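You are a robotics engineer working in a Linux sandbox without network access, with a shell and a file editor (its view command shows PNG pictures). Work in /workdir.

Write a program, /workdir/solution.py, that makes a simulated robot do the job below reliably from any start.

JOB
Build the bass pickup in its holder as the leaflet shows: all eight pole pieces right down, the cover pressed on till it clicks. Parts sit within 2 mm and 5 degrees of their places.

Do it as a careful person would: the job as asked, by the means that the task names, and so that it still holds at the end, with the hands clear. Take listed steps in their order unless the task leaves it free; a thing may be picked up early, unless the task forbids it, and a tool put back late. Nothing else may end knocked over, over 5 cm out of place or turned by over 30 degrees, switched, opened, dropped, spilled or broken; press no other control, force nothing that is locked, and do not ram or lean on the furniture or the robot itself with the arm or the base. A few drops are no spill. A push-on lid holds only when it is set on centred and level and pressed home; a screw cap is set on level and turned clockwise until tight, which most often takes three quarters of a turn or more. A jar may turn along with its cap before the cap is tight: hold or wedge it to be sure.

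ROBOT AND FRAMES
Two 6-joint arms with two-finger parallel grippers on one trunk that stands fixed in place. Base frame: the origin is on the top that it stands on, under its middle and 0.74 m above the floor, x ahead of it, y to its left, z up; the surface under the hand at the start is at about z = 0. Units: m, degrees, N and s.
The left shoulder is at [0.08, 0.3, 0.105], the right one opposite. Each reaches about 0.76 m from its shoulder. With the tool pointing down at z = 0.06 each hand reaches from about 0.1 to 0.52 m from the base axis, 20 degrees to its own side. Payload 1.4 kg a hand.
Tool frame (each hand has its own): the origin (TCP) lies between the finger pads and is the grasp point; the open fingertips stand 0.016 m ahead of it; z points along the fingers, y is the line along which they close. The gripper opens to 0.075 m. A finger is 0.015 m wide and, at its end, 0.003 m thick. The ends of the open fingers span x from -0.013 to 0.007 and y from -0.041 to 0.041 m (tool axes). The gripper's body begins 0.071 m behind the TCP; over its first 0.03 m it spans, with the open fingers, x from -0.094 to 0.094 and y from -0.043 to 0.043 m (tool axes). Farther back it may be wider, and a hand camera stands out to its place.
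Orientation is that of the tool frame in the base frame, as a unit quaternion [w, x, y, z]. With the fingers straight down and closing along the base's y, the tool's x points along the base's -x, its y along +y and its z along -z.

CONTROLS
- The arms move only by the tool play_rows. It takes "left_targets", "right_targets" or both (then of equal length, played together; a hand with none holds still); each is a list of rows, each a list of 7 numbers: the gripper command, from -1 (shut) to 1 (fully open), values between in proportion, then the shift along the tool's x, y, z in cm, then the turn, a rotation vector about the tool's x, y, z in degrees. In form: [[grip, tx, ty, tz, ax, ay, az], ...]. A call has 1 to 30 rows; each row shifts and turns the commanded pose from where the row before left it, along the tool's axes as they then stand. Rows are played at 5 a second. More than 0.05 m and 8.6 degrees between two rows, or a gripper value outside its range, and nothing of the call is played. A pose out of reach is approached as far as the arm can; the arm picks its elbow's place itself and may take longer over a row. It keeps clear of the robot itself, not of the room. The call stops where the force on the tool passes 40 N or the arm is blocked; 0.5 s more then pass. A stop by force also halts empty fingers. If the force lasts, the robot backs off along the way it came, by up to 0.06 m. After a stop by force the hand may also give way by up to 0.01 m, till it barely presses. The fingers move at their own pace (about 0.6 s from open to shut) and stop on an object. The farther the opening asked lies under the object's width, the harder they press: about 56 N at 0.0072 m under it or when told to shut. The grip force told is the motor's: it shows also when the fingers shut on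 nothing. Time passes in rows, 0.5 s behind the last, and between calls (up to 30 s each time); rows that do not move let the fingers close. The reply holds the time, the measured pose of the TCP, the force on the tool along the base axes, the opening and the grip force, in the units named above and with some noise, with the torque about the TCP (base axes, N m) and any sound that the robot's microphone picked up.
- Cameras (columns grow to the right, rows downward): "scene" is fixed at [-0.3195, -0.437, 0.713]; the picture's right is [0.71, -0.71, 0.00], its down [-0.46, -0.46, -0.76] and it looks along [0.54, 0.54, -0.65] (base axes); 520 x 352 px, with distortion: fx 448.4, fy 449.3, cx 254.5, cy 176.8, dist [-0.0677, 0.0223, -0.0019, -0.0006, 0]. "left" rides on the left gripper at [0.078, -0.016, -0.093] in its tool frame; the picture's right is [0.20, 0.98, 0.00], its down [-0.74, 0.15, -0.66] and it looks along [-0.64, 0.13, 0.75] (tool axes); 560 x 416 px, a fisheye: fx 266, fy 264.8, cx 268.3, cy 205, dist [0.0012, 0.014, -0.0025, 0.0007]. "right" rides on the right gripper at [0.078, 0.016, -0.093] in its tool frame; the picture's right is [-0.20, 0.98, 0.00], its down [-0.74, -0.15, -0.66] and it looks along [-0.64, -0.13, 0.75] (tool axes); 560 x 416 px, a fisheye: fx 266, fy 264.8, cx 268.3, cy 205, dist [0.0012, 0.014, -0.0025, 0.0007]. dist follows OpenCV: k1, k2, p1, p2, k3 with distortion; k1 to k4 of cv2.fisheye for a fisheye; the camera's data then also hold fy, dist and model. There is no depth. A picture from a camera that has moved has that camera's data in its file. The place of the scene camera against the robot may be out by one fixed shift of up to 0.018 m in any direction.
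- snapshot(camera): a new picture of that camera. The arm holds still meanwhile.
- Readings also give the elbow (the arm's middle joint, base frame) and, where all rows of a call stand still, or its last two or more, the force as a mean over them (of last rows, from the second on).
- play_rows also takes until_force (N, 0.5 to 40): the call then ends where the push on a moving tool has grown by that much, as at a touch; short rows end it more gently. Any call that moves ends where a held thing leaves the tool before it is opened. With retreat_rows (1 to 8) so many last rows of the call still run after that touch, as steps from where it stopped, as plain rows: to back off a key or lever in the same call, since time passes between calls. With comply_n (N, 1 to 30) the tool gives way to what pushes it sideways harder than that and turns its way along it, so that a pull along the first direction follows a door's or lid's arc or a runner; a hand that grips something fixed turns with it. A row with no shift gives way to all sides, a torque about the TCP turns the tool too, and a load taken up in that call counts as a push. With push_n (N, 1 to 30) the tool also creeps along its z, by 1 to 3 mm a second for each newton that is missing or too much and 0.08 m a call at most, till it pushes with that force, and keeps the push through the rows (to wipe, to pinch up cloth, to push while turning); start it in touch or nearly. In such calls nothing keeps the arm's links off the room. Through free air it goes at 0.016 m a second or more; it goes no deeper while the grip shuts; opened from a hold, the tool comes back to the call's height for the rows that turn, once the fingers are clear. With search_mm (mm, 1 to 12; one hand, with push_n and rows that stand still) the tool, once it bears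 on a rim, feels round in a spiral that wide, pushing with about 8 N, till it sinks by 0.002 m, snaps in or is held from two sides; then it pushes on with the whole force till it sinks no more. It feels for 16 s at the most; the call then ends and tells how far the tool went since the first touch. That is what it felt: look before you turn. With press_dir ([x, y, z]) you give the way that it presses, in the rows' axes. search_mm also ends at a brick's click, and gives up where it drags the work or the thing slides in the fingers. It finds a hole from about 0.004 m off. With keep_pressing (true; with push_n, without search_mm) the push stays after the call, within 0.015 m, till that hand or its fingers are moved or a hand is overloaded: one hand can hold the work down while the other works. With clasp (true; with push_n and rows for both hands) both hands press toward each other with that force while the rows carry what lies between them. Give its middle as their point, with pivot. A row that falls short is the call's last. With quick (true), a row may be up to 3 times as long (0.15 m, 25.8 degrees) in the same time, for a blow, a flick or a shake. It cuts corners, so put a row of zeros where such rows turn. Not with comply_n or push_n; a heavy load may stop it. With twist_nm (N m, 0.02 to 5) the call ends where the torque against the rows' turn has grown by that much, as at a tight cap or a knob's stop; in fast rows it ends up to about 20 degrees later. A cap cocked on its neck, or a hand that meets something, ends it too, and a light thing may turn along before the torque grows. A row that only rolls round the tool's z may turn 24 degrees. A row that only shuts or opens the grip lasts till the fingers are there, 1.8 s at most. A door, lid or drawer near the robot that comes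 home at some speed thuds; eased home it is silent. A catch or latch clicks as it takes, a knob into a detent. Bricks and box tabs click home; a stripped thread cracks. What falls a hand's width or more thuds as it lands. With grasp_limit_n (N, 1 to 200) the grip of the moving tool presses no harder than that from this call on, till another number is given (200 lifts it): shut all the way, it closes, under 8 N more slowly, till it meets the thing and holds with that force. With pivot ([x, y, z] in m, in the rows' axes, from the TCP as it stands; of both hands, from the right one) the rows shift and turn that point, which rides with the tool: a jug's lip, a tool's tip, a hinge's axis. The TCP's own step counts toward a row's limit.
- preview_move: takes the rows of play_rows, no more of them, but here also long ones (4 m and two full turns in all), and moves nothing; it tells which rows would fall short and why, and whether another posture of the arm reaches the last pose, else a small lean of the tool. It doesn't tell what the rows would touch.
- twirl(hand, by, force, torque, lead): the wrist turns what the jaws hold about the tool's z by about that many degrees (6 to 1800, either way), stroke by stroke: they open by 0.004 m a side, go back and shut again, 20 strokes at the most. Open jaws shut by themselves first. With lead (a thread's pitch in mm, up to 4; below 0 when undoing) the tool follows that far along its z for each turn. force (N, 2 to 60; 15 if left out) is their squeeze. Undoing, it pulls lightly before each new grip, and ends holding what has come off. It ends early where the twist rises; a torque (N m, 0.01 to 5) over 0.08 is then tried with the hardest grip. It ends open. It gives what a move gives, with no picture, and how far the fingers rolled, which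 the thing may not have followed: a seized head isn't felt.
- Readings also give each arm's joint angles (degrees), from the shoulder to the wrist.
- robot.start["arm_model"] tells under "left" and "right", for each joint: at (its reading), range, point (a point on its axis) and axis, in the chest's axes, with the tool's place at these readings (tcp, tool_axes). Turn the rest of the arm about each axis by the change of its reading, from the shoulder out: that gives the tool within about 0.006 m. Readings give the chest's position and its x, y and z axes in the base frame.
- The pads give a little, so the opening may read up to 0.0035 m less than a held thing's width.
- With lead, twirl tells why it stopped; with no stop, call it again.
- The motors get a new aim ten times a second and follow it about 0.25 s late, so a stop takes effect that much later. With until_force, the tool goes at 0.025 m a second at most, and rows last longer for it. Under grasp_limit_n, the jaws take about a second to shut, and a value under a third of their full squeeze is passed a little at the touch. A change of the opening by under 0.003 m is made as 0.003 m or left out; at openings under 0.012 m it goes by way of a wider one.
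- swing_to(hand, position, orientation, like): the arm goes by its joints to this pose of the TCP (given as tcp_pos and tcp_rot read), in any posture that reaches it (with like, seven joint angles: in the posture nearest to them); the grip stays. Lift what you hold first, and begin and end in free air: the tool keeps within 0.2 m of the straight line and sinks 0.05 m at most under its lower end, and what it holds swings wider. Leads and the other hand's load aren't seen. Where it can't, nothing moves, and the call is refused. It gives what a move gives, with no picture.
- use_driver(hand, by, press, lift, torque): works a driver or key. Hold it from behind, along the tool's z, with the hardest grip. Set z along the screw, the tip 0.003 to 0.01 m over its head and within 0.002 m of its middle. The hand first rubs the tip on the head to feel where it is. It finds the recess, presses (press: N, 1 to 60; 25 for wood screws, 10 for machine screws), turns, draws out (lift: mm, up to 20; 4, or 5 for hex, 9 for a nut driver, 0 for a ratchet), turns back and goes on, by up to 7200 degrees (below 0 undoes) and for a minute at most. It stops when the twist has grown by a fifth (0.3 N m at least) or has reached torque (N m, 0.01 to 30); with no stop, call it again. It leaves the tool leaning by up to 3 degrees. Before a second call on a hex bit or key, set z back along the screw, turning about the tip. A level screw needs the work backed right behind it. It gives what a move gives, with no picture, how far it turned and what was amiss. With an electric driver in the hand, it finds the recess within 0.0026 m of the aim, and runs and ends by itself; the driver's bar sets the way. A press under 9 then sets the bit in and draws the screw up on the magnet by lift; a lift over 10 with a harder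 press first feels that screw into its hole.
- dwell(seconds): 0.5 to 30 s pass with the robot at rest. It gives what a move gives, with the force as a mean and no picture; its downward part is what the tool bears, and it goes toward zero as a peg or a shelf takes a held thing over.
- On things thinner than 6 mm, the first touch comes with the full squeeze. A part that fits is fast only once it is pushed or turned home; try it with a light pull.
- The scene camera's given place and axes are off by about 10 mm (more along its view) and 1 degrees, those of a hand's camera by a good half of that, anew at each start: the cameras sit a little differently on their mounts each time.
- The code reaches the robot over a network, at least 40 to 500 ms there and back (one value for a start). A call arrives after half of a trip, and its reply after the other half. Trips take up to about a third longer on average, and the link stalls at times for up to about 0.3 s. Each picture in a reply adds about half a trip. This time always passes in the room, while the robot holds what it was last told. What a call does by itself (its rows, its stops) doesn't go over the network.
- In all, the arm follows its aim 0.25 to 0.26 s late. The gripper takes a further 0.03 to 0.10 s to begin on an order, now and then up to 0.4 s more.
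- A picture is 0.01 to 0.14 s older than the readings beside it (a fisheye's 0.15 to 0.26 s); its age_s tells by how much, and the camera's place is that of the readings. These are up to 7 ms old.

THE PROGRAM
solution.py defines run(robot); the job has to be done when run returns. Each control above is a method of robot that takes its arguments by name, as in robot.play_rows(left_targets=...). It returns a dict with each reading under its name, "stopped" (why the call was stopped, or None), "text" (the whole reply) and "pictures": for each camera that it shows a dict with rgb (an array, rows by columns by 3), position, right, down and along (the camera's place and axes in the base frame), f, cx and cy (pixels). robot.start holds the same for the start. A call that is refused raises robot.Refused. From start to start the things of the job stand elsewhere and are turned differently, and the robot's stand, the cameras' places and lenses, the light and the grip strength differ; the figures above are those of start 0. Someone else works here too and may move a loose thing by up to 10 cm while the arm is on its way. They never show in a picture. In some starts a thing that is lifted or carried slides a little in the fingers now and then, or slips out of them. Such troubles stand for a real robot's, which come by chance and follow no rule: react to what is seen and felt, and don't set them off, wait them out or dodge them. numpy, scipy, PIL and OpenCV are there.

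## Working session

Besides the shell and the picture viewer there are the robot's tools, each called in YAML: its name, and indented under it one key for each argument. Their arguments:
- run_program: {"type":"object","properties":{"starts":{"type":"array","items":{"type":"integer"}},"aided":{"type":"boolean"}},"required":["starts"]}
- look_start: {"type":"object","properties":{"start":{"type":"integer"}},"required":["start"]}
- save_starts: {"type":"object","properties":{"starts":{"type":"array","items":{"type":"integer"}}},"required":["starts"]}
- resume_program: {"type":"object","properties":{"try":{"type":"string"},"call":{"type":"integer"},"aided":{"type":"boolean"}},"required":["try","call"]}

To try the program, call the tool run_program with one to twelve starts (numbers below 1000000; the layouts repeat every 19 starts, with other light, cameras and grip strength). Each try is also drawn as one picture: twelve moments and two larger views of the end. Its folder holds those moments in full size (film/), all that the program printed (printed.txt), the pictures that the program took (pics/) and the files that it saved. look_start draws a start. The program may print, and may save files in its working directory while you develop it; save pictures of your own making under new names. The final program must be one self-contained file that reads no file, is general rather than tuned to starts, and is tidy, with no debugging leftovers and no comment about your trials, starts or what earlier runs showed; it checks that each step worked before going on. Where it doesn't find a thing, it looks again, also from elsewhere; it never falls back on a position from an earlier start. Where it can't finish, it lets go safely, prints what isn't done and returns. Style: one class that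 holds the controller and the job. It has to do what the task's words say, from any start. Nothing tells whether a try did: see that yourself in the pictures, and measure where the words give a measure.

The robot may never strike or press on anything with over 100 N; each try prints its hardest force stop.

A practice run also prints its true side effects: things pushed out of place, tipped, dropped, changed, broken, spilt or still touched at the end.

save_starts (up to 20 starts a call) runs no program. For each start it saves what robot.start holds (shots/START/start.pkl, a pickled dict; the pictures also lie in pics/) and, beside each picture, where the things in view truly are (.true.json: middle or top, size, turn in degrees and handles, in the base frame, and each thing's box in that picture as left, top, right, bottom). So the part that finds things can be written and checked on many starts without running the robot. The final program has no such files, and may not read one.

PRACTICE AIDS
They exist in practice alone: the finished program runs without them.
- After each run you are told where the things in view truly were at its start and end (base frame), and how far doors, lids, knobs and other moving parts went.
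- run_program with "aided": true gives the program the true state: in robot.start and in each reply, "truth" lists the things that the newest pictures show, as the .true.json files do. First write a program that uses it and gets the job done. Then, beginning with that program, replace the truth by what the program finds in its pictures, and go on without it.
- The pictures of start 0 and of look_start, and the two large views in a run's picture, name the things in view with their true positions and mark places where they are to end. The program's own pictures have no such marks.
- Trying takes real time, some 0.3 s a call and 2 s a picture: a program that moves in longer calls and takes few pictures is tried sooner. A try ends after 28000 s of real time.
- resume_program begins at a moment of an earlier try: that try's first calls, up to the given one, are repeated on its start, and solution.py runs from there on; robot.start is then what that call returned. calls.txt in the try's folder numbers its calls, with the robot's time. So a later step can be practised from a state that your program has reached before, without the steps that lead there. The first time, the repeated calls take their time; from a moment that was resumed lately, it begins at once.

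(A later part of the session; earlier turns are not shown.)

```bash
cd /workdir && cat src/d_job.py
```

```text
    # ------------------------------------------------------------ choosing a grip

    def strain(self, arm, pose):
        """How awkward a tool pose is for an arm's joints; infinite where it cannot work."""
        joints = self.readings_for(arm, pose)
        margin = joint_margin(joints)
        if margin > 0:
            margin = min(margin, joint_margin(self.readings_for(arm, raised(pose, 0.008))))
        if margin < 2.5 * DEG:
            return np.inf
        return (4 * DEG / margin) ** 2 + 0.4 * joints[5] ** 2 + joints[4] ** 2 + joints[1] ** 2

    def best_turn(self, arm, name, place, grip, opening, spared, shunned=()):
        """Cost and turn of the best of the ways in which the hand can hold a part at a place."""
        points, best = hand_points(arm.side, opening), (np.inf, 0)
        poses = {spin: place @ level(0, 0, 0, spin) @ grip for spin in HANDLING[name].turns}
        for cost, spin in sorted((self.strain(arm, pose), spin) for spin, pose in poses.items()):
            if cost >= best[0]:
                break
            hand = moved(poses[spin], points)
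            # The robot keeps clear of itself by its own readings.
            as_read = moved(forward(arm.base, self.readings_for(arm, poses[spin])), points)
            room = min(self.room(hand, spared), robot_distance(as_read) - 0.008)
            if room > 0.001 and hand[:, 2].min() > 0:
                cost += sum(3 for pose in shunned if np.linalg.norm(to_twist(inverse(pose) @ poses[spin]) / spread(30, 20)) < 1)
                best = min(best, (cost + 0.004 / room, spin))
        return best

    def plan(self, thing, seats, pose=None):
        """The hand, lean, turn and seat with which a part, standing at pose, is best seated; None if there is no way."""
        pose = self.pose(thing) if pose is None else pose
        width, best = 2 * thing.kind.size[1], Record(cost=np.inf)
        for lean in LEANS:
            grip = grip_pose(max(HANDLING[thing.name].grip_line, 0.0005 - pose[2, 3]), lean)
            for arm in self.arms:
                cost = ((lean - 5 * DEG) / (12 * DEG)) ** 2 + 0.3 * arm.parked
                if cost < best.cost:
                    taking, spin = self.best_turn(arm, thing.name, pose, grip, width + 0.015, [thing], self.failed_grips)
                    cost += taking
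                for seat in seats:
                    if cost < best.cost:
                        if (arm.name, lean) not in seat.costs:
                            seat.costs[arm.name, lean] = self.seat_turn(arm, seat, grip)[0]
                        if cost + seat.costs[arm.name, lean] < best.cost:
                            best = Record(cost=cost + seat.costs[arm.name, lean], thing=thing, seat=seat, arm=arm, spin=spin, grip=grip, lean=lean)
        return best if best.cost < np.inf else None

    def seat_turn(self, arm, seat, grip):
        how, width = HANDLING[seat.name], 2 * KINDS[seat.name].size[1]
        spared = [seat.parent] + self.seated("coil") * (seat.name == "coil") if seat.parent else []
        pose = raised(self.seat_pose(seat), how.entry - how.depth if seat.parent else 0)
        return self.best_turn(arm, seat.name, pose, grip, width + 0.004, spared)

    def choose(self, seats):
        """The easiest plan over all loose parts, unless one is so awkward that it should have the choice of seats."""
        for seat in seats:
            seat.costs = {}
        plans = [self.plan(thing, seats) for thing in self.named(seats[0].name) if not thing.seat]
        plans = sorted(filter(None, plans), key=lambda plan: plan.cost)
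        return (plans[-1] if plans[-1].cost > 5 and not self.failed_grips else plans[0]) if plans else None

    def free_spots(self, name):
        """Clear places on the table, as seats without a parent; those between the arms come first."""
        spots = [level(x, y, 0, yaw) for x in np.arange(0.16, 0.41, 0.04) for y in np.arange(-0.32, 0.33, 0.04) for yaw in (0, np.pi / 2)]
        spots.sort(key=lambda spot: np.linalg.norm(spot[:2, 3] - (0.25, 0)))
        return (self.new_seat(name, None, spot) for spot in spots if self.room(moved(spot, body_points(name))) > 0.025)

    def relay(self, seats):
        """A plan that takes a part to a place from which it can be seated, by the other hand or with another grip."""
        for thing in self.named(seats[0].name):
            if not thing.seat and thing.name != "plate":
                for spot, _ in zip(self.free_spots(thing.name), range(30)):
                    plan = self.plan(thing, seats, spot.offset) and self.plan(thing, [spot])
                    if plan:
                        return plan
        return None

    @staticmethod
    def new_seat(name, parent, offset):
        return Record(name=name, parent=parent, offset=offset, costs={})

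    def seat_pose(self, seat):
        return self.pose(seat.parent) @ seat.offset if seat.parent else seat.offset

    # ------------------------------------------------------------ taking and seating

    def lose(self, thing):
        """Forgets a thing that is not where it was thought to be."""
        self.last_place = self.pose(thing)[:3, 3]
        if thing.arm:
            thing.arm.held = None
        self.things = [other for other in self.things if other is not thing]

    def take(self, plan):
        thing, arm = plan.thing, plan.arm
        opening = 2 * thing.kind.size[1] + 0.015

        def goal():
            return self.pose(thing) @ level(0, 0, 0, plan.spin) @ plan.grip
        arm.grip, planned = 2 * opening / FULL_OPENING - 1, goal()
        self.failed_grips.append(planned)
        self.travel(arm, self.above(arm, planned, 0.045))
        if id(thing) not in self.look(arm).fits:
            self.lose(thing)
            raise InterruptedError(f"the {thing.name} is gone")
        if (np.linalg.norm(goal()[:3, 3] - planned[:3, 3]) > 0.012
                or self.room(moved(goal(), hand_points(arm.side, opening)), [thing]) < 0.0005):
            raise InterruptedError(f"the {thing.name} needs another grip")
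        self.go_to(arm, self.over(arm, goal(), thing.kind.size[2] - HANDLING[thing.name].grip_line + HOVER))
        self.settle(arm, goal(), PINCH, spread(1.0, (1.5, 1.5, 10 if thing.name == "pole" else 2)), 0)
        if not self.lower(arm, goal(), PINCH, 0.001 if thing.name == "coil" else 0.0017):
            self.loosen(thing, spread((2, 2, 0), (0, 0, 2)))
            raise InterruptedError(f"the fingers did not get round the {thing.name}")
        dbg('say', 'lowered, left', self.height_over(arm, goal(), PINCH) * 1000)
        self.set_grip(arm, 0, grasp_limit_n=200 if thing.name == "cover" else 40)
        if not self.has_hold(arm, thing):
            self.set_grip(arm, opening)
            self.lose(thing)
            raise InterruptedError(f"the fingers missed the {thing.name}")
        if thing.name == "plate" and self.pose(thing)[2, 3] > 0.01 and self.rest is None:
            self.rest = level(*self.pose(thing)[:2, 3], 0, yaw_of(self.pose(thing)))
        spin = plan.spin
        if thing.name == "pole":
            spin = yaw_of(inverse(self.pose(thing)) @ self.tool(arm) @ inverse(plan.grip))
        self.rebase(thing, arm, spin)
        held = self.own_pose(thing)
        dbg('say', 'in hand', to_twist(plan.grip @ held) / spread(1, 1), 'opening', arm.opening)
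        aligned = frame(held[:3, 3] * (1, 0, 1), turn(1, np.arctan2(held[0, 2], held[2, 2])))
        self.loosen(thing, spread((0.3, 5, 0.3), (5, 0.5, 5)))
        self.pin(thing, aligned, spread((1e3, 0.25, 1e3), (0.3, 1e3, 0.3)))
        self.rise(arm, 0.015)
        if planned[2, 3] > 0.018 and thing.name == "pole":
            for other in self.named("block") + [pole for pole in self.named("pole") if not pole.seat and not pole.arm and self.pose(pole)[2, 3] > 0.002]:
                self.loosen(other, spread((1, 1, 0), (0, 0, 0.7 * (other.name == "block"))))

    def insert(self, thing, seat):
        arm, how = thing.arm, HANDLING[thing.name]
        spin = self.seat_turn(arm, seat, inverse(self.own_pose(thing)))[1]

        def goal():
            return raised(self.seat_pose(seat), how.entry) @ level(0, 0, 0, spin) @ inverse(self.own_pose(thing))

        def foot():
            return self.own_pose(thing)[:3, 3]

        def depth():
            return -self.height_over(arm, goal(), foot())
        self.travel(arm, self.above(arm, goal(), 0.025))
        self.loosen(thing, spread((0.5, 0.1, 0.5), (0.1, 0.5, 0.1)))
        self.look(arm)
        self.go_to(arm, self.over(arm, goal(), HOVER))
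        for attempt in range(5):
            self.settle(arm, goal(), foot(), 2.5 * how.tolerance, 0.002)
            self.look(arm)
            self.settle(arm, goal(), foot(), how.tolerance, 0.002)
            self.touch(arm, goal(), foot())
            dbg('say', 'touch: depth', depth() * 1000, 'miss', self.on_arrival(arm, goal(), foot())[1] / spread(1, 1), 'force', arm.force)
            self.press(arm, foot(), 8)
            dbg('say', 'pressed: depth', (moved(goal(), foot()) - moved(self.tool(arm), foot())) * 1000, 'force', arm.force)
            if depth() > how.caught:
                break
            self.look(arm)
            self.rise(arm, 0.004)
        else:
            raise InterruptedError(f"the {thing.name} does not go in")
        if depth() < how.depth - 0.0015:
            self.press(arm, foot(), 8, how.depth - depth())
            dbg('say', 'pressed: depth', (moved(goal(), foot()) - moved(self.tool(arm), foot())) * 1000, 'force', arm.force)
        if thing.name == "cover":
            for force in (13, 17, 21, 25, 29):
                if "snap" in self.heard or "click" in self.heard:
                    break
                self.press(arm, foot(), force)
                dbg('say', 'pressed: depth', force, (moved(goal(), foot()) - moved(self.tool(arm), foot())) * 1000, 'force', arm.force)
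        self.let_go(thing, seat, spin)
        self.look(arm)
        dbg('say', 'seated', to_twist(inverse(self.seat_pose(seat) @ level(0, 0, 0, spin)) @ self.pose(thing)) / spread(1, 1))

    def let_go(self, thing, seat, spin):
        arm = thing.arm
        self.ease(arm)
        self.rebase(thing, None)
        self.set_grip(arm, 2 * thing.kind.size[1] + 0.005)
        self.loosen(thing, spread((1, 1, 10), (2, 2, 2)))
        if seat.parent:
            thing.seat = seat
            self.pin(thing, seat.offset @ level(0, 0, 0, spin),
                     spread((0.3, 0.3, 1.0), (0.5, 0.3, 0.4 if thing.name != "pole" else 1e3)), seat.parent)
        else:
            self.pin(thing, seat.offset @ level(0, 0, 0, spin), spread((1e3, 1e3, 0.15), (0.15, 0.15, 1e3)))
        self.rise(arm, 0.022)

    def set_down(self, thing, spot=None):
        """Stands a held part on a spot, or else on the first free one that the hand can reach."""
        arm, grip, foot = thing.arm, inverse(self.own_pose(thing)), self.own_pose(thing)[:3, 3]
        spots = [spot] if spot else self.free_spots(thing.name)
        if thing.name == "plate" and self.rest is not None:
            spots = [self.new_seat("plate", None, raised(self.rest, REST_SIZE[2]))]
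        for spot in spots:
            cost, spin = self.seat_turn(arm, spot, grip)
            if cost < np.inf:
                goal = spot.offset @ level(0, 0, 0, spin) @ grip
                self.travel(arm, self.over(arm, goal, 0.01))
                self.touch(arm, goal, foot)
                self.press(arm, foot, 4)
                self.let_go(thing, spot, spin)
                self.look(arm)
                return
        raise RuntimeError(f"there is no free place for the {thing.name}")

    def fill(self, seats):
        """Puts a part on each of some seats."""
        setbacks = 0
        while seats := [seat for seat in seats if not any(thing.seat is seat for thing in self.things)]:
            try:
                for arm in self.arms:
                    if arm.held:
                        self.set_down(arm.held)
                plan = self.choose(seats) or self.relay(seats) or self.search(seats)
                dbg('say', '=== fill', plan.thing.name, plan.arm.name, 'lean', plan.lean / DEG, 'cost', plan.cost, self.pose(plan.thing)[:3, 3], self.seat_pose(plan.seat)[:3, 3])
                self.heard = ""
                self.take(plan)
                if not plan.seat.parent:
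                    self.set_down(plan.thing, plan.seat)
                    raise InterruptedError(f"a {plan.thing.name} had to be moved nearer first")
                self.insert(plan.thing, plan.seat)
                self.failed_grips.pop()
                setbacks = 0
            except InterruptedError as setback:
                dbg('say', 'SETBACK', setback)
                setbacks += 1
                if setbacks > 7:
                    raise RuntimeError(str(setback)) from setback
                print(f"Going on after a setback: {setback}.")
            dbg('checkpoint', self)

    # ------------------------------------------------------------ looking around

    def view(self, arm, x, y, z, yaw, lean, opening=0.02):
        arm.grip = 2 * opening / FULL_OPENING - 1
        self.travel(arm, backward(arm.base, hand_pose((x, y * arm.side, z), yaw * DEG * arm.side, lean * DEG)))
        return self.look(arm)

    def survey(self):
        for arm in self.arms:
            self.swing(arm, backward(arm.base, hand_pose((0.33, 0.29 * arm.side, 0.12))))
        for arm in self.arms[::-1]:
            for view in SURVEY:
                self.view(arm, *view)
        dbg('say', 'survey', [thing.name for thing in self.things])
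        dbg('checkpoint', self)

    def search(self, seats):
        """Looks from more and more places till a part for the seats is found."""
        views = [(arm, view) for arm in self.arms for view in SURVEY + MORE_VIEWS]
        views.sort(key=lambda pair: np.linalg.norm(self.last_place[:2] - np.multiply(pair[1][:2], (1, pair[0].side))))
        for arm, view in views[:3] + sorted(views[3:], key=lambda pair: pair[0] is not views[2][0]):
            self.view(arm, *view)
            plan = self.choose(seats) or self.relay(seats)
            if plan:
                return plan
        raise RuntimeError(f"no {seats[0].name} was found within reach")

    # ------------------------------------------------------------ the job

    def seated(self, name):
        return [thing for thing in self.named(name) if thing.seat]

    def seats_on(self, parent, name, places):
        taken = [thing.seat.offset[:3, 3] for thing in self.seated(name) if thing.seat.parent is parent]  #D
        places = [place for place in places if not any(np.allclose(place, other) for other in taken)]  #D
        return [self.new_seat(name, parent, frame(place)) for place in places]

    def build(self):
        if not self.things:
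            self.survey()
        self.fill(self.seats_on(self.named("holder")[0], "plate", [(0, 0, NEST_FLOOR)]))
        plate = self.seated("plate")[0]
        self.fill(self.seats_on(plate, "coil", [(0, y, plate.kind.size[2]) for y in (-ROW, ROW)]))
        for coil in sorted(self.seated("coil"), key=lambda coil: self.pose(coil)[0, 3]):
            self.fill(self.seats_on(coil, "pole", [(x, 0, 0) for x in np.arange(-1.5, 2) * PITCH]))
        self.fill(self.seats_on(plate, "cover", [(0, 0, plate.kind.size[2])]))
        for arm in self.arms:
            if not arm.parked:
                self.park(arm)


def run(robot):
    PickupBuilder(robot).build()
```

```bash
cd /workdir && cat src/b_see.py
```

```text
class PickupBuilder:
    """The controller and the job."""

    def __init__(self, robot):
        self.robot = robot
        self.state, self.cov = np.zeros(0), np.zeros((0, 0))
        self.things, self.leaflet, self.heard = [], None, ""
        self.bare_table, self.paper_border = np.zeros((2, *GROUND.shape[:2]), bool)
        self.last_place, self.rest, self.failed_grips = np.array([0.3, 0, 0]), None, []
        self.arms = [self.new_arm("left", 1), self.new_arm("right", -1)]
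        self.read(robot.start)
        for arm in self.arms:
            as_read = forward(arm.base, arm.joints)
            arm.mount = inverse(as_read) @ camera_pose(robot.start["pictures"][arm.name])
            # In its starting posture a hand's place is read about right, though its turn is not.
            self.state[arm.slots] = ARM_MEAN
            self.fuse(lambda state: self.tool(arm, state), arm.slots,
                      Record(pose=as_read, information=np.diag(spread(1.5, 1e3) ** -2), pull=np.zeros(6)))

    def new_arm(self, name, side):
        return Record(name=name, side=side, base=np.array([0.06, 0.3 * side, 0.105]), slots=self.new_slots(ARM_SPREAD),
                      joints=None, command=None, aim=None, flank=np.zeros(6), friction=FRICTION.copy(), grip=1.0,
                      held=None, mount_known=False, parked=True)

    # ------------------------------------------------------------ the filter

    def new_slots(self, deviations):
        old = len(self.state)
        self.state = np.r_[self.state, np.zeros(len(deviations))]
        self.cov = np.pad(self.cov, (0, len(deviations)))
        self.cov[old:, old:] = np.diag(deviations ** 2)
        return np.arange(old, len(self.state))

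    def set_pose(self, thing, pose, deviations, arm=None):
        """Starts a thing's estimate afresh, in the table's frame or in an arm's tool frame."""
        thing.origin, thing.arm = pose, arm
        self.state[thing.slots] = self.cov[thing.slots, :] = self.cov[:, thing.slots] = 0
        self.cov[thing.slots, thing.slots] = deviations ** 2

    def add_thing(self, name, pose):
        thing = Record(name=name, kind=KINDS[name], slots=self.new_slots(np.zeros(6)), seat=None, sightings=0)
        self.set_pose(thing, pose, spread((40, 40, 0.15), (0.15, 0.15, 0.01 if name == "pole" else 20)))
        self.things.append(thing)
        return thing

    def rebase(self, thing, arm, spin=0.0):
        """Carries a thing's estimate over into an arm's tool frame or (None) back into the table's."""
        def model(state):
            pose = self.own_pose(thing, state) @ level(0, 0, 0, spin)
            return inverse(self.tool(arm, state)) @ pose if arm else self.tool(thing.arm, state) @ pose
        slots = np.r_[(arm or thing.arm).slots, thing.slots]
        pose, slope = self.linearise(model, slots, self.state)
        self.cov[thing.slots, :] = slope @ self.cov[slots, :]
        self.cov[:, thing.slots] = self.cov[:, slots] @ slope.T
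        self.state[thing.slots] = 0
        (arm or thing.arm).held = thing if arm else None
        thing.origin, thing.arm = pose, arm

    def pin(self, thing, pose, deviations, parent=None):
        """Tells the filter that a thing has this pose in its frame, or on a parent thing."""
        def model(state):
            return (inverse(self.own_pose(parent, state)) if parent else np.eye(4)) @ self.own_pose(thing, state)
        self.fuse(model, np.r_[parent.slots, thing.slots] if parent else thing.slots,
                  Record(pose=pose, information=np.diag(deviations ** -2), pull=np.zeros(6)))

    def loosen(self, thing, deviations):
        """Allows for a thing having shifted."""
        self.cov[thing.slots, thing.slots] += deviations ** 2

    def named(self, name):
        return [thing for thing in self.things if thing.name == name]

    def note_joints(self, arm, joints):
        """Takes over new joint readings; an error learnt at one place fades as the joint moves on."""
        flank = arm.flank if arm.command is None else np.tanh((arm.command - joints) / (0.25 * DEG))
        if arm.joints is not None:
            keep = np.exp(-abs(joints - arm.joints) / (12 * DEG) - 0.1 * abs(flank - arm.flank) - 0.005)
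            slots = arm.slots[DRIFT]
            self.state[slots] *= keep
            self.cov[slots, :] *= keep[:, None]
            self.cov[:, slots] *= keep
            self.cov[slots, slots] += (1 - keep ** 2) * DRIFT_SIZE ** 2
        arm.joints, arm.flank, arm.load = joints, flank, gravity_load(arm.base, joints)

    def read(self, reply):
        for arm in self.arms:
            a = np.array(reply[arm.name + "_joint angles"])
            joints = np.array([-arm.side * a[0], a[1], a[3] - 90, a[4] - 90, arm.side * (a[5] - 90), arm.side * a[6]]) * DEG
            # The tool's place is told more finely than the angles are.
            motion = jacobian(arm.base, joints)[:3]
            miss = reply[arm.name + "_tcp_pos"] - forward(arm.base, joints)[:3, 3]
            self.note_joints(arm, joints + motion.T @ np.linalg.solve(motion @ motion.T + 0.027 * np.eye(3), miss))
            arm.opening = reply[arm.name + "_gripper_width"]
            arm.force = np.array(reply[arm.name + "_contact_force"])

    def joint_error(self, arm, state, flank, load):
        """True joint angles less their readings."""
        own = state[arm.slots]
        return own[OFFSET] + own[DRIFT] - own[PLAY] * flank + own[SAG] * load

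    def foot(self, arm, state):
        """How the whole arm stands against the table."""
        return frame(arm.base) @ from_twist(state[arm.slots[FOOT]]) @ frame(-arm.base)

    def tool(self, arm, state=None):
        """Where the tool truly is."""
        state = self.state if state is None else state
        joints = arm.joints + self.joint_error(arm, state, arm.flank, arm.load)
        return self.foot(arm, state) @ forward(arm.base, joints) @ from_twist(state[arm.slots[PALM]])

    def mount(self, arm, state=None):
        return arm.mount @ from_twist((self.state if state is None else state)[arm.slots[MOUNT]])

    def camera(self, arm):
        return self.tool(arm) @ self.mount(arm)

    def own_pose(self, thing, state=None):
        """A thing's pose on the table or, if it is held, in the tool frame."""
        return thing.origin @ from_twist((self.state if state is None else state)[thing.slots])

    def pose(self, thing):
        return self.tool(thing.arm) @ self.own_pose(thing) if thing.arm else self.own_pose(thing)

    def view_model(self, arm, thing):
        """The pose of a thing (None: of the tool) in an arm's camera as a function of the state."""
        def model(state):
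            pose = inverse(self.mount(arm, state))
            if thing and not thing.arm:
                pose = pose @ inverse(self.tool(arm, state))
            return pose @ self.own_pose(thing, state) if thing else pose
        slots = arm.slots if thing and not thing.arm else arm.slots[MOUNT]
        return model, np.r_[slots, thing.slots] if thing else slots

    @staticmethod
    def linearise(model, slots, state):
        pose = model(state)
        back, columns = inverse(pose), []
        for slot in slots:
            nudged = state.copy()
            nudged[slot] += 1e-6
            change = back @ model(nudged)
            columns.append((*change[:3, 3], change[2, 1], change[0, 2], change[1, 0]))
        return pose, np.array(columns).T * 1e6

    def expect(self, arm, thing):
        """Expected pose in the camera, and its covariance."""
        model, slots = self.view_model(arm, thing)
        pose, slope = self.linearise(model, slots, self.state)
        return pose, slope @ self.cov[np.ix_(slots, slots)] @ slope.T + np.diag(spread(0.15, 0.15) ** 2)

    def fuse(self, model, slots, fit):
        """Iterated Kalman update with a fitted pose."""
        soften = np.linalg.inv(np.eye(6) + fit.information * spread(0.1, 0.12) ** 2)
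        information, start = soften @ fit.information, self.state
        for _ in range(3):
            pose, slope = self.linearise(model, slots, self.state)
            miss = to_twist(inverse(pose) @ fit.pose)
            cross = self.cov[:, slots] @ slope.T
            gain = cross @ np.linalg.inv(np.eye(6) + information @ slope @ cross[slots])
            self.state = start + gain @ (information @ (miss + slope @ (self.state - start)[slots]) + soften @ fit.pull)
            if np.linalg.norm(miss[:3]) < 3 * MM and np.linalg.norm(miss[3:]) < 1.5 * DEG:
                break
        self.cov -= gain @ information @ cross.T
        self.cov = (self.cov + self.cov.T) / 2

    # ------------------------------------------------------------ seeing

    def look(self, arm):
        """Takes a picture and brings all estimates up to date; returns the things seen."""
        return self.study(arm, self.robot.snapshot(camera=arm.name)["pictures"][arm.name])

    def study(self, arm, picture):
        self.note_joints(arm, backward(arm.base, camera_pose(picture) @ inverse(arm.mount)))
        rgb = np.asarray(picture["rgb"], np.float32)
        shot = Record(arm=arm, lens=picture, rgb=rgb, light=136 * (rgb / 200) ** 2.2, fits={}, absent=set())
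        if arm.opening > 0.018 and not arm.held:
            self.see_fingers(shot)
        shot.clear = self.clear_pixels(shot)
        shot.tint = self.tint(shot)
        self.track_all(shot)
        for name, sort in KINDS.items():
            known = self.named(name)
            if len(known) < sort.count or name == "pole" or any(self.is_overdue(shot, thing) for thing in known):
                for fit in self.detect(shot, name):
                    self.take_in(shot, name, fit)
        self.note_leaflet(shot)
        lost = [thing for thing in self.things if id(thing) in shot.absent and thing.name != "holder" and self.is_overdue(shot, thing)]
        dbg('study', self, shot, lost)
        for thing in lost:
            self.lose(thing)
        return shot

    def see_fingers(self, shot):
        """The fingers' outline tells where the camera sits on the hand."""
        arm, edges = shot.arm, finger_edges(shot.arm.opening)
        pose, prior = self.expect(arm, None)
        if not arm.mount_known:
            image = cv2.GaussianBlur(np.log(shot.light @ -DARK.astype(np.float32) + 3), (0, 0), 2.5)
            slopes = np.dstack([cv2.Sobel(image, -1, 1, 0), cv2.Sobel(image, -1, 0, 1)])
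            shifts = np.mgrid[-10:11, -8:9, -10:11].reshape(3, -1).T * 1.5 * MM
            pixels = project(shot.lens, moved(pose, edges[:, POINT] + shifts[:, None]))
            merit = (pick_pixels(slopes, pixels) * edge_pixels(shot.lens, pose, edges)[2]).sum(2).clip(-1, 1).sum(1)
            pose, prior = pose @ frame(shifts[merit.argmax()]), np.diag(spread(2, 0.6) ** 2)
        fit = fit_edges(shot, pose, edges, prior)
        dbg('fingers', self, shot, fit)
        if fit.match > 0.6:
            self.fuse(*self.view_model(arm, None), fit)
            arm.mount_known = True

    def clear_pixels(self, shot):
        """Pixels that neither the lens's rim nor the hand covers."""
        lens, arm = shot.lens, shot.arm
        clear = np.zeros(shot.rgb.shape[:2], np.uint8)
        cv2.circle(clear, (round(lens["cx"]), round(lens["cy"])), round(1.08 * lens["f"]), 1, -1)
        hulls = [np.array([(x, y, z) for x in (-94, 12) for y in (-50, 50) for z in (-59, -100)])]
        gap = arm.held.kind.size[1] + 0.0005 if arm.held else arm.opening / 2
        for mirror in (1, -1):
            for part in ([*FINGER_OUTER[:2], *FINGER_INNER[:3], (7.2, 0, -11.5)],
                         [*FINGER_OUTER[1:], *FINGER_INNER[2:], (7.2, 0, -11.5), (8, 28, -60), (8, 0, -60), (-75, 3, -60)]):
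                hulls.append((np.array(part) + (0, gap / MM, 0)) * (1, mirror, 1))
        for hull in hulls:
            points = np.linspace(hull[:, None], hull[None], 6).reshape(-1, 3) * MM
            pixels = project(lens, moved(inverse(self.mount(arm)), points))
            cv2.fillConvexPoly(clear, cv2.convexHull(pixels.round().astype(np.int32)), 0)
        return cv2.erode(clear, np.ones((5, 5), np.uint8), borderValue=0)

    def top_view(self, shot, image, z, cell, half):
        """An image as seen from above on the plane at height z: grid points, values, and which are in view."""
        camera = self.camera(shot.arm)
        middle = camera[:2, 3] + camera[:2, 2] * 0.5 * half
        steps = np.arange(-half, half, cell)
        points = np.dstack([*np.meshgrid(middle[0] + steps, middle[1] + steps, indexing="ij"), np.full((len(steps),) * 2, z)])
        return points, *self.sample(shot, image, points)

    def sample(self, shot, image, points):
        pixels = project(shot.lens, moved(inverse(self.camera(shot.arm)), points))
        return pick_pixels(image, pixels), pick_pixels(shot.clear, pixels, cv2.INTER_NEAREST) > 0

    def tint(self, shot):
        """Log colours against the table's, which is the common cool colour below the hand."""
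        logs = np.log(cv2.GaussianBlur(shot.rgb, (0, 0), 0.7) + 8)
        _, values, seen = self.top_view(shot, logs, 0, 0.004, 0.25)
        values = values[seen]
        warmth = values[:, 0] - values[:, 2]
        return logs - np.median(values[warmth < np.percentile(warmth, 5) + 0.15], axis=0)

    def visible_edges(self, shot, name, pose, thing=None):
        """The samples of a model that the camera can see, and their share of all that face it."""
        eye, sort = inverse(pose)[:3, 3], KINDS[name]
        edges = np.vstack([sort.edges, *[post_edges(eye, *post) for post in sort.posts]])
        facing = np.sign(((eye - edges[:, POINT]) * edges[:, OUTWARD]).sum(1))
        keep = (edges[:, SIDE] == 0) | (edges[:, SIDE] == facing)
        for bounds in sort.boxes:
            keep &= ~hidden(edges[:, POINT], eye, bounds)
        edges = edges[keep]
        points = moved(pose, edges[:, POINT])
        keep = pick_pixels(shot.clear, project(shot.lens, points)[None], cv2.INTER_NEAREST)[0] > 0
        if keep.any():
            camera = self.camera(shot.arm)
            for other in self.things:
                if other is not thing and (thing or other.name != name):
                    to_other = inverse(self.pose(other)) @ camera
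                    a, b, height = other.kind.size
                    for bounds in [np.array([(-a, -b, 0), (a, b, height)]), *other.kind.boxes]:
                        keep &= ~hidden(moved(to_other, points), to_other[:3, 3], bounds)
        return edges[keep], keep.mean()

    def in_view(self, shot, thing):
        """Share of a thing's edges that the picture should show."""
        if thing.arm not in (None, shot.arm):
            return 0
        pose = inverse(self.camera(shot.arm)) @ self.pose(thing)
        if np.linalg.norm(pose[:3, 3]) > (POLE_RANGE if thing.name == "pole" else 0.38):
            return 0
        return self.visible_edges(shot, thing.name, pose, thing)[1]

    def is_overdue(self, shot, thing):
        """A loose thing that should show plainly, but was not seen."""
        return (id(thing) not in shot.fits and not thing.arm and thing.seat is None
                and self.in_view(shot, thing) > 0.75)

    def track_all(self, shot):
        for thing in sorted(self.things, key=lambda thing: -thing.kind.size[0]):
            if id(thing) not in shot.fits and self.in_view(shot, thing) > (0.1 if thing.arm else 0.2):
                self.track(shot, thing)

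    def track(self, shot, thing):
        pose, prior = self.expect(shot.arm, thing)
        if np.trace(prior[:3, :3]) > ((3 if thing.name == "pole" else 8) * MM) ** 2:
            return
        edges = self.visible_edges(shot, thing.name, pose, thing)[0]
        loose = not thing.seat and not thing.arm
        fit = fit_edges(shot, pose, edges, 2 * prior)
        if fit.match < 0.6 and not thing.seat:
            wider = fit_edges(shot, pose, edges, 2 * prior + np.diag(spread((1, 1, 0.5), (0.5, 0.5, 1)) ** 2))
            fit = wider if wider.match > fit.match + 0.05 else fit
        miss = to_twist(inverse(pose) @ fit.pose)
        fit.surprise = miss @ np.linalg.solve(prior, miss)
        dbg('track', self, shot, thing, fit)
        slid = loose and thing.name != "pole" and ends_found(fit, thing.kind.size[0]).min() < 0
        # Steel and black hardly stand out in the hand's shadow; a weak match will do if it lies where it is expected.
        if fit.match > (0.33 if fit.surprise < 16 and not thing.seat else 0.5) and not slid:
            if fit.surprise > 16:
                self.loosen(thing, spread((10, 10, 0), (0, 0, 5)) if not thing.arm else spread(3, 3))
            self.accept(shot, thing, fit)
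        elif fit.match < 0.2 or slid and fit.match < 0.35:
            shot.absent.add(id(thing))

    def accept(self, shot, thing, fit):
        self.fuse(*self.view_model(shot.arm, thing), fit)
        shot.fits[id(thing)] = fit
        thing.sightings += 1

    def detect(self, shot, name):
        """Searches the whole picture for things of a kind; yields their fits."""
        if name == "pole":
            yield from self.detect_poles(shot)
            return
        sort, cell = KINDS[name], 0.0025
        for rest in sort.rests:
            points, tint, seen = self.top_view(shot, shot.tint, rest + sort.size[2], cell, 0.28)
            image = ((2 * colour_map(tint, sort.colour) - 1) * seen).astype(np.float32)
            yaws = np.arange(0, 180, 7.5) * DEG
            answers = np.array([cv2.filter2D(image, -1, footprint_kernel(name, yaw, cell), borderType=cv2.BORDER_CONSTANT)
                                for yaw in yaws])
            best = answers.max(0)
            for _ in range(sort.count + 2):
                i, j = np.unravel_index(best.argmax(), best.shape)
                if best[i, j] < 0.9:
                    break
                guess = level(*points[i, j, :2], rest, yaws[answers[:, i, j].argmax()])
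                score = best[i, j]  #D
                best[np.linalg.norm(points - points[i, j], axis=2) < 0.02 + sort.size[1]] = 0
                fit = self.verify(shot, name, guess)
                dbg('detect', self, shot, name, guess, score, fit)
                if fit and fit.match > 0.7 and ends_found(fit, sort.size[0]).sum() >= (1 if sort.colour == "wood" else 2):
                    fit.rest = rest
                    yield fit

    def detect_poles(self, shot):
        """A standing pole's top is redder than the table, and bluer than the block."""
        cell, guesses, camera = 0.00125, [], self.camera(shot.arm)
        points, tint, seen = self.top_view(shot, shot.tint, 0.021, cell, 0.22)
        contrast = disc_contrast(1.5 * tint[..., 0] - 0.5 * tint[..., 2], cell)[0]
        on_table = disc_contrast(tint[..., 0] - tint[..., 2], cell)[1] < 0.3
        peaks = (contrast == cv2.dilate(contrast, np.ones((11, 11)))) & (contrast > 0.1) & on_table & seen
        guesses += [frame((x, y, 0)) for x, y, _ in points[peaks][np.argsort(-contrast[peaks])][:20]]
        for block in self.named("block"):
            if id(block) in shot.fits:
                points, tint, seen = self.top_view(shot, shot.tint, 0.025, cell, 0.22)
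                contrast = disc_contrast(tint[..., 2], cell)[0] * seen
                for hole in moved(self.pose(block), BLOCK_HOLES):
                    near = np.linalg.norm(points[..., :2] - hole[:2], axis=2) < 0.003
                    if near.any() and contrast[near].max() > 0.15:
                        guesses.append(frame(hole))
        for guess in guesses:
            if np.linalg.norm(guess[:3, 3] - camera[:3, 3]) < POLE_RANGE and self.on_work_area(guess[:3, 3]):
                fit = self.verify(shot, "pole", guess)
                dbg('detect', self, shot, "pole", guess, 0, fit)
                if fit and fit.match > 0.6:
                    fit.rest = guess[2, 3]
                    yield fit

    def on_work_area(self, point):
        return (0.02 < point[0] < 0.56 and abs(point[1]) < 0.56 and np.hypot(*point[:2]) > 0.055
                and all(np.linalg.norm(point[:2] - arm.base[:2]) > 0.05 for arm in self.arms))

    def note_leaflet(self, shot):
        """Collects the places where the table lies bare, and those where it ends against pale paper."""
        tint, seen = self.sample(shot, shot.tint, GROUND)
        seen &= np.linalg.norm(GROUND - self.camera(shot.arm)[:3, 3], axis=2) < 0.38
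        warmth, lightness = tint[..., 0] - tint[..., 2], tint.mean(-1)
        table, paper = seen & (warmth < 0.22), seen & (warmth > 0.22) & (warmth < 0.8) & (lightness > -0.35)
        for thing in self.things:
            paper &= (abs(moved(inverse(self.pose(thing)), GROUND)[..., :2]) > thing.kind.size[:2] + 0.015).any(2)
        self.bare_table |= table & (warmth < 0.12) & (abs(lightness) < 0.4)
        self.paper_border[2:-1] |= table[:-3] & table[1:-2] & paper[2:-1] & paper[3:]
        self.leaflet = self.find_leaflet()

    def find_leaflet(self):
        """The leaflet's foot is the longest straight border; gives its middle, facing away, and half its length.

        Where its ends were not seen, it is taken to be as long as it may be."""
        depths, bins = np.arange(0.33, 0.66, 0.002), np.arange(-0.6, 0.6, 0.006)

        def tally(cells, yaw):
            return np.histogram2d(*(GROUND[cells] @ turn(2, yaw)).T[:2], (depths, bins))[0]
        best = (0,)
        for yaw in np.arange(-30, 30.1) * DEG:
            counts = tally(self.paper_border, yaw)
            lines = counts[:-2] + counts[1:-1] + counts[2:] > 0
            row = lines.sum(1).argmax()
            if lines[row].sum() > best[0]:
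                best = lines[row].sum(), yaw, row, lines[row]
        if best[0] < 18:
            return None
        _, yaw, row, border = best
        bare_behind = tally(self.bare_table, yaw)[row + 5:row + 17].sum(0) > 5
        merit = np.convolve(np.where(bare_behind, -1, border), np.ones(round(LEAFLET_LENGTH / 0.006)), "valid")
        first, last = bins[np.flatnonzero(merit >= merit.max() - 2)[[0, -1]]]
        middle = level(0, 0, 0, yaw) @ frame((depths[row], (first + last + LEAFLET_LENGTH) / 2, 0))
        return middle, (last - first + LEAFLET_LENGTH) / 2

    def verify(self, shot, name, guess):
        """Fits a model near a guessed pose; None if that place is taken or mostly out of view."""
        for thing in self.things:
            inside = abs(moved(inverse(self.pose(thing)), guess[:3, 3])[:2]) < thing.kind.size[:2] + 0.003
            in_block = thing.name == "block" and name == "pole" and guess[2, 3] > 0.002
            if inside.all() and not thing.arm and not in_block and (id(thing) in shot.fits or thing.seat is not None):
                return None
        doubt = spread((4, 4, 3), (2, 2, 5)) if not shot.fits else spread((4, 4, 1), (0.5, 0.5, 5))
        if name == "pole":
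            doubt = np.minimum(doubt, spread((1, 1, 3), (2, 2, 0.1)))
        best = None
        for shift in (0,) if name == "pole" else (0, 0.007, -0.007, 0.014, -0.014):
            pose = inverse(self.camera(shot.arm)) @ guess @ frame((shift, 0, 0))
            for scale in (1, 0.5):
                edges, share = self.visible_edges(shot, name, pose)
                if share < 0.6:
                    return best
                fit = fit_edges(shot, pose, edges, np.diag(doubt * scale) ** 2)
                pose = fit.pose
            if not best or fit.match > best.match:
                best = fit
            if best.match > 0.93 or best.match < 0.3:
                break
        return best

    def take_in(self, shot, name, fit):
        """Ties a find to the known thing that it agrees with, or else enters it as new."""
        unseen = [thing for thing in self.things
                  if thing.name == name and id(thing) not in shot.fits and not thing.arm and thing.seat is None]
        for thing in unseen:
            pose, prior = self.expect(shot.arm, thing)
            if pose[:3, 0] @ fit.pose[:3, 0] < 0:
                flip = np.array([-1, -1, 1, -1, -1, 1])
                fit.pose = fit.pose @ level(0, 0, 0, np.pi)
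                fit.information, fit.pull = fit.information * np.outer(flip, flip), fit.pull * flip
            miss = to_twist(inverse(pose) @ fit.pose)
            if name == "holder" or miss @ np.linalg.solve(prior + np.diag(spread(1.5, 1.5) ** 2), miss) < 16:
                break
        else:
            pose = self.camera(shot.arm) @ fit.pose
            if name != "pole" and len(self.named(name)) >= KINDS[name].count:
                if not unseen:
                    return
                gone = min(unseen, key=lambda thing: np.linalg.norm(self.pose(thing)[:3, 3] - pose[:3, 3]))
                self.things = [thing for thing in self.things if thing is not gone]
            thing = self.add_thing(name, level(*pose[:2, 3], fit.rest, 0 if name == "pole" else yaw_of(pose)))
        self.accept(shot, thing, fit)
        self.track_all(shot)
```

```bash
cd /workdir && cat tmp/pl3.py; cat tmp/prev3.py | head -60; cat dev/build.py; cat dev/log.sh; ls dev tmp | head -100; ls runs
```

```text
exec(open('dev/off.py').read())
D={**pickle.load(open("tmp/surveyed0.pkl","rb")),**pickle.load(open("tmp/surveyed1.pkl","rb"))}
for st in range(int(sys.argv[1]),19,2):
    B=PickupBuilder.__new__(PickupBuilder);B.__dict__.update(D[st]);B.rest=None;H=B.named('holder')[0];txt='';t0=time.time()
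    B.failed_grips=[]
    for t in B.things: t.kind=KINDS[t.name]
    def fill(seats):
        global txt
        while seats:
            p=B.choose(seats)
            if not p:
                L=[t for t in B.named(seats[0].name) if not t.seat];r=B.relay(seats)
                txt+=' X(%s %s relay %s)'%(seats[0].name,[B.pose(t)[:2,3] for t in L],r and r.seat.offset[:2,3]);return
            txt+=' %s%d/%.0f'%(p.arm.name[0],round(p.lean/DEG),p.cost);t=p.thing
            if t.name=='plate': B.rest=level(*B.pose(t)[:2,3],0,yaw_of(B.pose(t)))
            B.set_pose(t,B.seat_pose(p.seat),spread(1,1));t.seat=p.seat;seats=[s for s in seats if s is not p.seat]
            for a in B.arms: a.parked=a is not p.arm
        txt+=' |'
    B.fill=fill;B.park=lambda a:0;B.build();print(st,'%.3f'%B.pose(H)[1,3],txt,'%.0fs'%(time.time()-t0),flush=True)
exec(open('dev/off.py').read())
import re
out=pickle.load(open('runs/019_start1/prev.pkl','rb'))
for side,z,yaw,lean,t in out:
    m=re.search(r"row 2 \(row 2: ([^;]*); short by ([\d.]+) m and ([\d.]+)",t)
    if not m: print(side,z,yaw,lean,t[:150]);continue
    base=np.array([0.06,0.3*side,0.105]);az=25*DEG*-side;u=np.array([np.cos(az),np.sin(az),0])
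    r=0.09+float(m.group(2));P=hand_pose(base*(1,1,0)+u*r+(0,0,z),az+yaw*DEG,lean*DEG);q=backward(base,P)
    pts=hand_points(side,0.025);p=moved(P,pts)-base*(1,1,0);low=p[:,2]<0.15;g=np.where(low,np.hypot(p[:,0],p[:,1]),1);k=g.argmin()
    print(side,z,yaw,lean,m.group(1)[:28],'r %.3f'%r,m.group(3),(q/DEG).round(0),'near %.0f'%(g[k]*1000),'tool',pts[k]*1000,'z %.0f'%(p[k,2]*1000))
import sys,re
parts=[open(f'/workdir/src/{f}.py').read() for f in ('a_head','b_see','c_move','d_job')]
s=''.join(parts)
if sys.argv[1]=='final':
    s='\n'.join(l for l in s.split('\n') if not l.strip().startswith('dbg(') and not l.endswith('#D'))
else:
    resume=sys.argv[2] if len(sys.argv)>2 and sys.argv[2]!='-' else None
    if resume: resume='/workdir/runs/'+resume
    extra=open(sys.argv[3]).read() if len(sys.argv)>3 else ''
    s+=open('/workdir/dev/hooks.py').read()+f'RESUME={resume!r}\nENTRY={"experiment(B)" if extra else "B.build()"!r}\n'+extra
compile(s,'solution','exec');open('/workdir/solution.py','w').write(s);print('built',len(s.split('\n')),'lines')
#!/bin/sh
cut -c1-${2:-210} /workdir/runs/$1/log.txt | grep -v -e nudge -e CHECKP | sed 's/+pla[^ ]* //; s/+pol[^ ]* //g; s/+coi[^ ]* //g'
dev:
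base0.py
base1.py
build.py
ctl1.py
ed.py
hooks.py
land.py
log.sh
mont.py
off.py
show.py
util.py
vis0.py
vis1.py

tmp:
a.png
a1.py
b.png
ba.pkl
ba1.6.pkl
ba2.2.pkl
c.png
c1.py
d1.py
d2.py
d3.py
d4.py
e1.py
e1b.py
e_prev.py
f1.py
f2.py
fing.pkl
g1.py
g2.py
g3.py
g4.py
g5.py
h1.py
h2.py
h3.py
h4.py
h5.py
init.pkl
k1.py
k2.py
k3.py
k4.py
k5.py
l1.py
l2.py
m0.png
m1.py
m2.py
m9.png
o0
o0.txt
o1
o1.txt
p0.txt
p1.py
p1.txt
p2.py
pl1.py
pl2.py
pl3.py
pl4.py
prev.py
prev2.py
prev3.py
s0.png
s1.py
s2.py
surveyed.pkl
surveyed0.pkl
surveyed1.pkl
sv.pkl
t1.py
t2.py
t3.py
t4.py
t5.py
t5_1.txt
t6.py
u1.py
u1_0.pkl
u1_1.pkl
u2.pkl
u2.py
u3.py
v1.py
v2.py
v3.py
v4.py
w1.pkl
w1.py
w2.pkl
w2.py
002_start1
003_start1
004_start1
005_start1
006_start1
007_start0
007_start1
007_start2
007_start3
007_start4
007_start5
007_start6
007_start7
007_start8
007_start9
008_start10
008_start11
008_start12
008_start13
008_start14
008_start15
008_start16
008_start17
008_start18
009_start1
010_start1
011_start1
012_start1
013_start1
014_start1
015_start1
016_start1
017_start2
018_start2
019_start1
```

```bash
cd /workdir && cat dev/hooks.py 2>/dev/null | head -150; cat dev/off.py
```

```text
# ======== development hooks
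import pickle, time, traceback, os
np.set_printoptions(precision=2, suppress=True, linewidth=200)
LOG, TXT, NCALL = [], [], [0]
def say(*a):
    TXT.append('%3d ' % NCALL[0] + ' '.join(('%.3f' % x if isinstance(x, (float, np.floating)) else str(x)) for x in a))
def _played(B, arm, r):
    for l in r['text'].split('\n'):
        if not l.startswith(('left_', 'right_', 'time_s', 'chest', 'left joints allow', 'right joints allow')): say('   >>', l[:300])
    if r['stopped']: say('   STOP', r['stopped'])
def _state(B):
    return pickle.dumps({k: v for k, v in B.__dict__.items() if k != 'robot'})
def _checkpoint(B):
    open('cp_%d.pkl' % NCALL[0], 'wb').write(_state(B)); say('CHECKPOINT')
_tr = []
def _study(B, s, lost):
    tr = LOG[-1][4].get('truth') or []
    for t in B.things:
        if t.arm or (t.seat and t is B.__dict__.get('_last')):
            P = B.pose(t); c = [u for u in tr if t.name[:4] in u['name'] and 'rest' not in u['name'] and 'block' not in u['name']]
            c = min(c, key=lambda u: np.linalg.norm(u['centre'][:2] - P[:2, 3])) if c else None
            if t.arm: B._last = t
            if c: _tr.append('[T-E %s tilt %s/%.1f]' % ((np.r_[c['centre'][:2], c['foot_top_z'][1]] - np.r_[moved(P, t.kind.size * (0, 0, .5))[:2], P[2, 3] + (0.01 if t.name == 'plate' else t.kind.size[2])]) * 1000, c['tilt'], np.arccos(min(1, P[2, 2])) / DEG))
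    say('   look', s.arm.name, ' '.join(_tr), ('LOST ' + str([t.name for t in lost])) if lost else ''); _tr.clear()
    LOG.append(('state', NCALL[0], _state(B)))
DBG = dict(say=say, played=_played, checkpoint=_checkpoint, study=_study,
    track=lambda B, s, t, f: (t.arm or t.seat or f.match < 0.55 or f.surprise > 12) and _tr.append('%s%s:%.2f/%.0f' % ('*' if t.arm else '+' if t.seat else '', t.name[:3], f.match, f.surprise)),
    settle=lambda B, a, k, m, h: say('     settle', k, m / spread(1, 1), 'h %.1f' % (h * 1000)),
    nudge=lambda B, a, step, target, flank: say('       nudge', step / DEG, 'err', (a.joints - target) * flank / DEG),
    cross=lambda B, a, room, rad: (room < 0.012 or rad) and say('   cross room', room, rad))
def dbg(tag, *a):
    if tag in DBG: DBG[tag](*a)
class Spy:
    def __init__(s, robot): s.r = robot; s.start = robot.start; s.Refused = robot.Refused; s.B = None
    def __getattr__(s, name):
        def f(**k):
            if name == 'snapshot': LOG.append(('before', NCALL[0] + 1, _state(s.B)))
            NCALL[0] += 1
            r = getattr(s.r, name)(**k)
            LOG.append(('call', NCALL[0], name, k, r)); return r
        return f
def run(robot):
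    spy = Spy(robot); t0 = time.time()
    try:
        if RESUME:
            B = PickupBuilder.__new__(PickupBuilder); B.__dict__.update(pickle.load(open(RESUME, 'rb'))); B.robot = spy
            NCALL[0] = int(RESUME.split('_')[-1][:-4])
            for t in B.things: t.kind = KINDS[t.name]
            B.__dict__.setdefault('last_place', np.array([0.3, 0, 0])); B.__dict__.setdefault('rest', None)
            B.__dict__.setdefault('failed_grips', [])
            for a in B.arms:
                if a.friction.ndim == 1: a.friction = FRICTION.copy(); B.swing(a, a.joints)
        else:
            LOG.append(('start', 0, robot.start)); B = PickupBuilder(spy)
        spy.B = B
        eval(ENTRY)
    except Exception:
        say(traceback.format_exc()); print(traceback.format_exc()[-600:])
    finally:
        say('real', time.time() - t0, 'cpu', time.process_time(), 'pics', sum(l[0] == 'before' for l in LOG))
        open('log.txt', 'w').write('\n'.join(TXT) + '\n'); pickle.dump(LOG, open('log.pkl', 'wb'))
import pickle,sys,time,json,glob
DBG={}
def dbg(tag,*a):
    if tag in DBG: DBG[tag](*a)
exec(compile(''.join(open(f'/workdir/src/{f}.py').read() for f in ('a_head','b_see','c_move','d_job')),'src','exec'))
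np.set_printoptions(precision=2,suppress=True,linewidth=190)
def runname(st): return f'007_start{st}' if st<10 else f'008_start{st}'
def grid(ims,nc,out):
    H=max(i.shape[0] for i in ims); W=max(i.shape[1] for i in ims)
    ims=[np.pad(i,((0,H-i.shape[0]),(0,W-i.shape[1]),(0,0))) for i in ims]
    while len(ims)%nc: ims.append(ims[0]*0)
    cv2.imwrite(out,np.vstack([np.hstack(ims[i:i+nc]) for i in range(0,len(ims),nc)])[:,:,::-1])
def overlay(B,shot,sc=1,label=None,gamma=1):
    im=cv2.resize(np.ascontiguousarray((255*(shot.rgb/255)**gamma).astype(np.uint8)[::-1,::-1]),None,fx=sc,fy=sc,interpolation=cv2.INTER_CUBIC)
    for t in B.things:
        if t.arm not in (None,shot.arm): continue
        T=inverse(B.camera(shot.arm))@B.pose(t)
        if T[2,3]<0.02: continue
        e=B.visible_edges(shot,t.name,T,t)[0];col=(0,255,0) if id(t) in shot.fits else (255,0,0)
        for u in project(shot.lens,moved(T,e[:,POINT])):
            c=(int((559.5-u[0])*sc),int((415.5-u[1])*sc))
            if sc>1.5: cv2.circle(im,c,1,col,-1)
            elif 0<=c[0]<im.shape[1] and 0<=c[1]<im.shape[0]: im[c[1],c[0]]=col
    if label is not None: cv2.putText(im,str(label),(5,18),0,0.6,(255,255,0),2)
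    return im
def replay(st,each=None):
    L=pickle.load(open(f'/workdir/runs/{runname(st)}/log.pkl','rb'));start=pickle.load(open(f'/workdir/shots/{st}/start.pkl','rb'))
    B=PickupBuilder(Record(start=start));truth={};k_=0
    for n,k,r,note in L:
        for t in (r.get('truth') or []): truth[(t['name'],tuple(t['centre']))]=t
        if n=='snapshot':
            arm=B.arms[k['camera']=='right'];arm.command=note[2]
            shot=B.study(arm,r['pictures'][arm.name])
            if each: each(B,shot,k_)
            k_+=1
        else: B.read(r)
    return B,list(truth.values())
def fitcrop(s,f,half=70,sc=3,label=None,pose=None):
    pose=f.pose if pose is None else pose
    found,nn,stg,_=find_edges(s,pose,f.edges,1.5);px=project(s.lens,moved(pose,f.edges[:,POINT]));ok=(abs(((found-px)*nn).sum(1))<0.7)*ramp(stg,.75,2.25)>.5
    c=px.mean(0).astype(int);im=np.pad(s.rgb.astype(np.uint8),((300,300),(300,300),(0,0)))[c[1]+300-half:c[1]+300+half,c[0]+300-half:c[0]+300+half]
    im=cv2.resize(im,None,fx=sc,fy=sc,interpolation=cv2.INTER_CUBIC)
    for u,o in zip(px,ok): cv2.circle(im,tuple(int(a) for a in (u-c+half+.5)*sc),1,(0,255,0) if o else (255,0,0),-1)
    im=im[::-1,::-1].copy()
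    if label: cv2.putText(im,label,(3,14),0,0.5,(255,255,255),1)
    return im
def load(run):
    L=pickle.load(open(f'/workdir/runs/{run}/log.pkl','rb'))
    return Record(L=L,call={l[1]:l for l in L if l[0]=='call'},before={l[1]:l[2] for l in L if l[0]=='before'},after={l[1]:l[2] for l in L if l[0]=='state'})
def revive(blob):
    B=PickupBuilder.__new__(PickupBuilder);B.__dict__.update(pickle.loads(blob))
    for t in B.things: t.kind=KINDS[t.name]
    if not hasattr(B,'bare_table'): B.bare_table,B.paper_border=np.zeros((2,*GROUND.shape[:2]),bool)
    return B
def redo(R,n):
    B=revive(R.before[n]);_,_,_,k,r=R.call[n];arm=B.arms[k['camera']=='right']
    return B,B.study(arm,r['pictures'][arm.name])
def zoom(im,sc,box): return im[int(box[1]*sc):int(box[3]*sc),int(box[0]*sc):int(box[2]*sc)]
```

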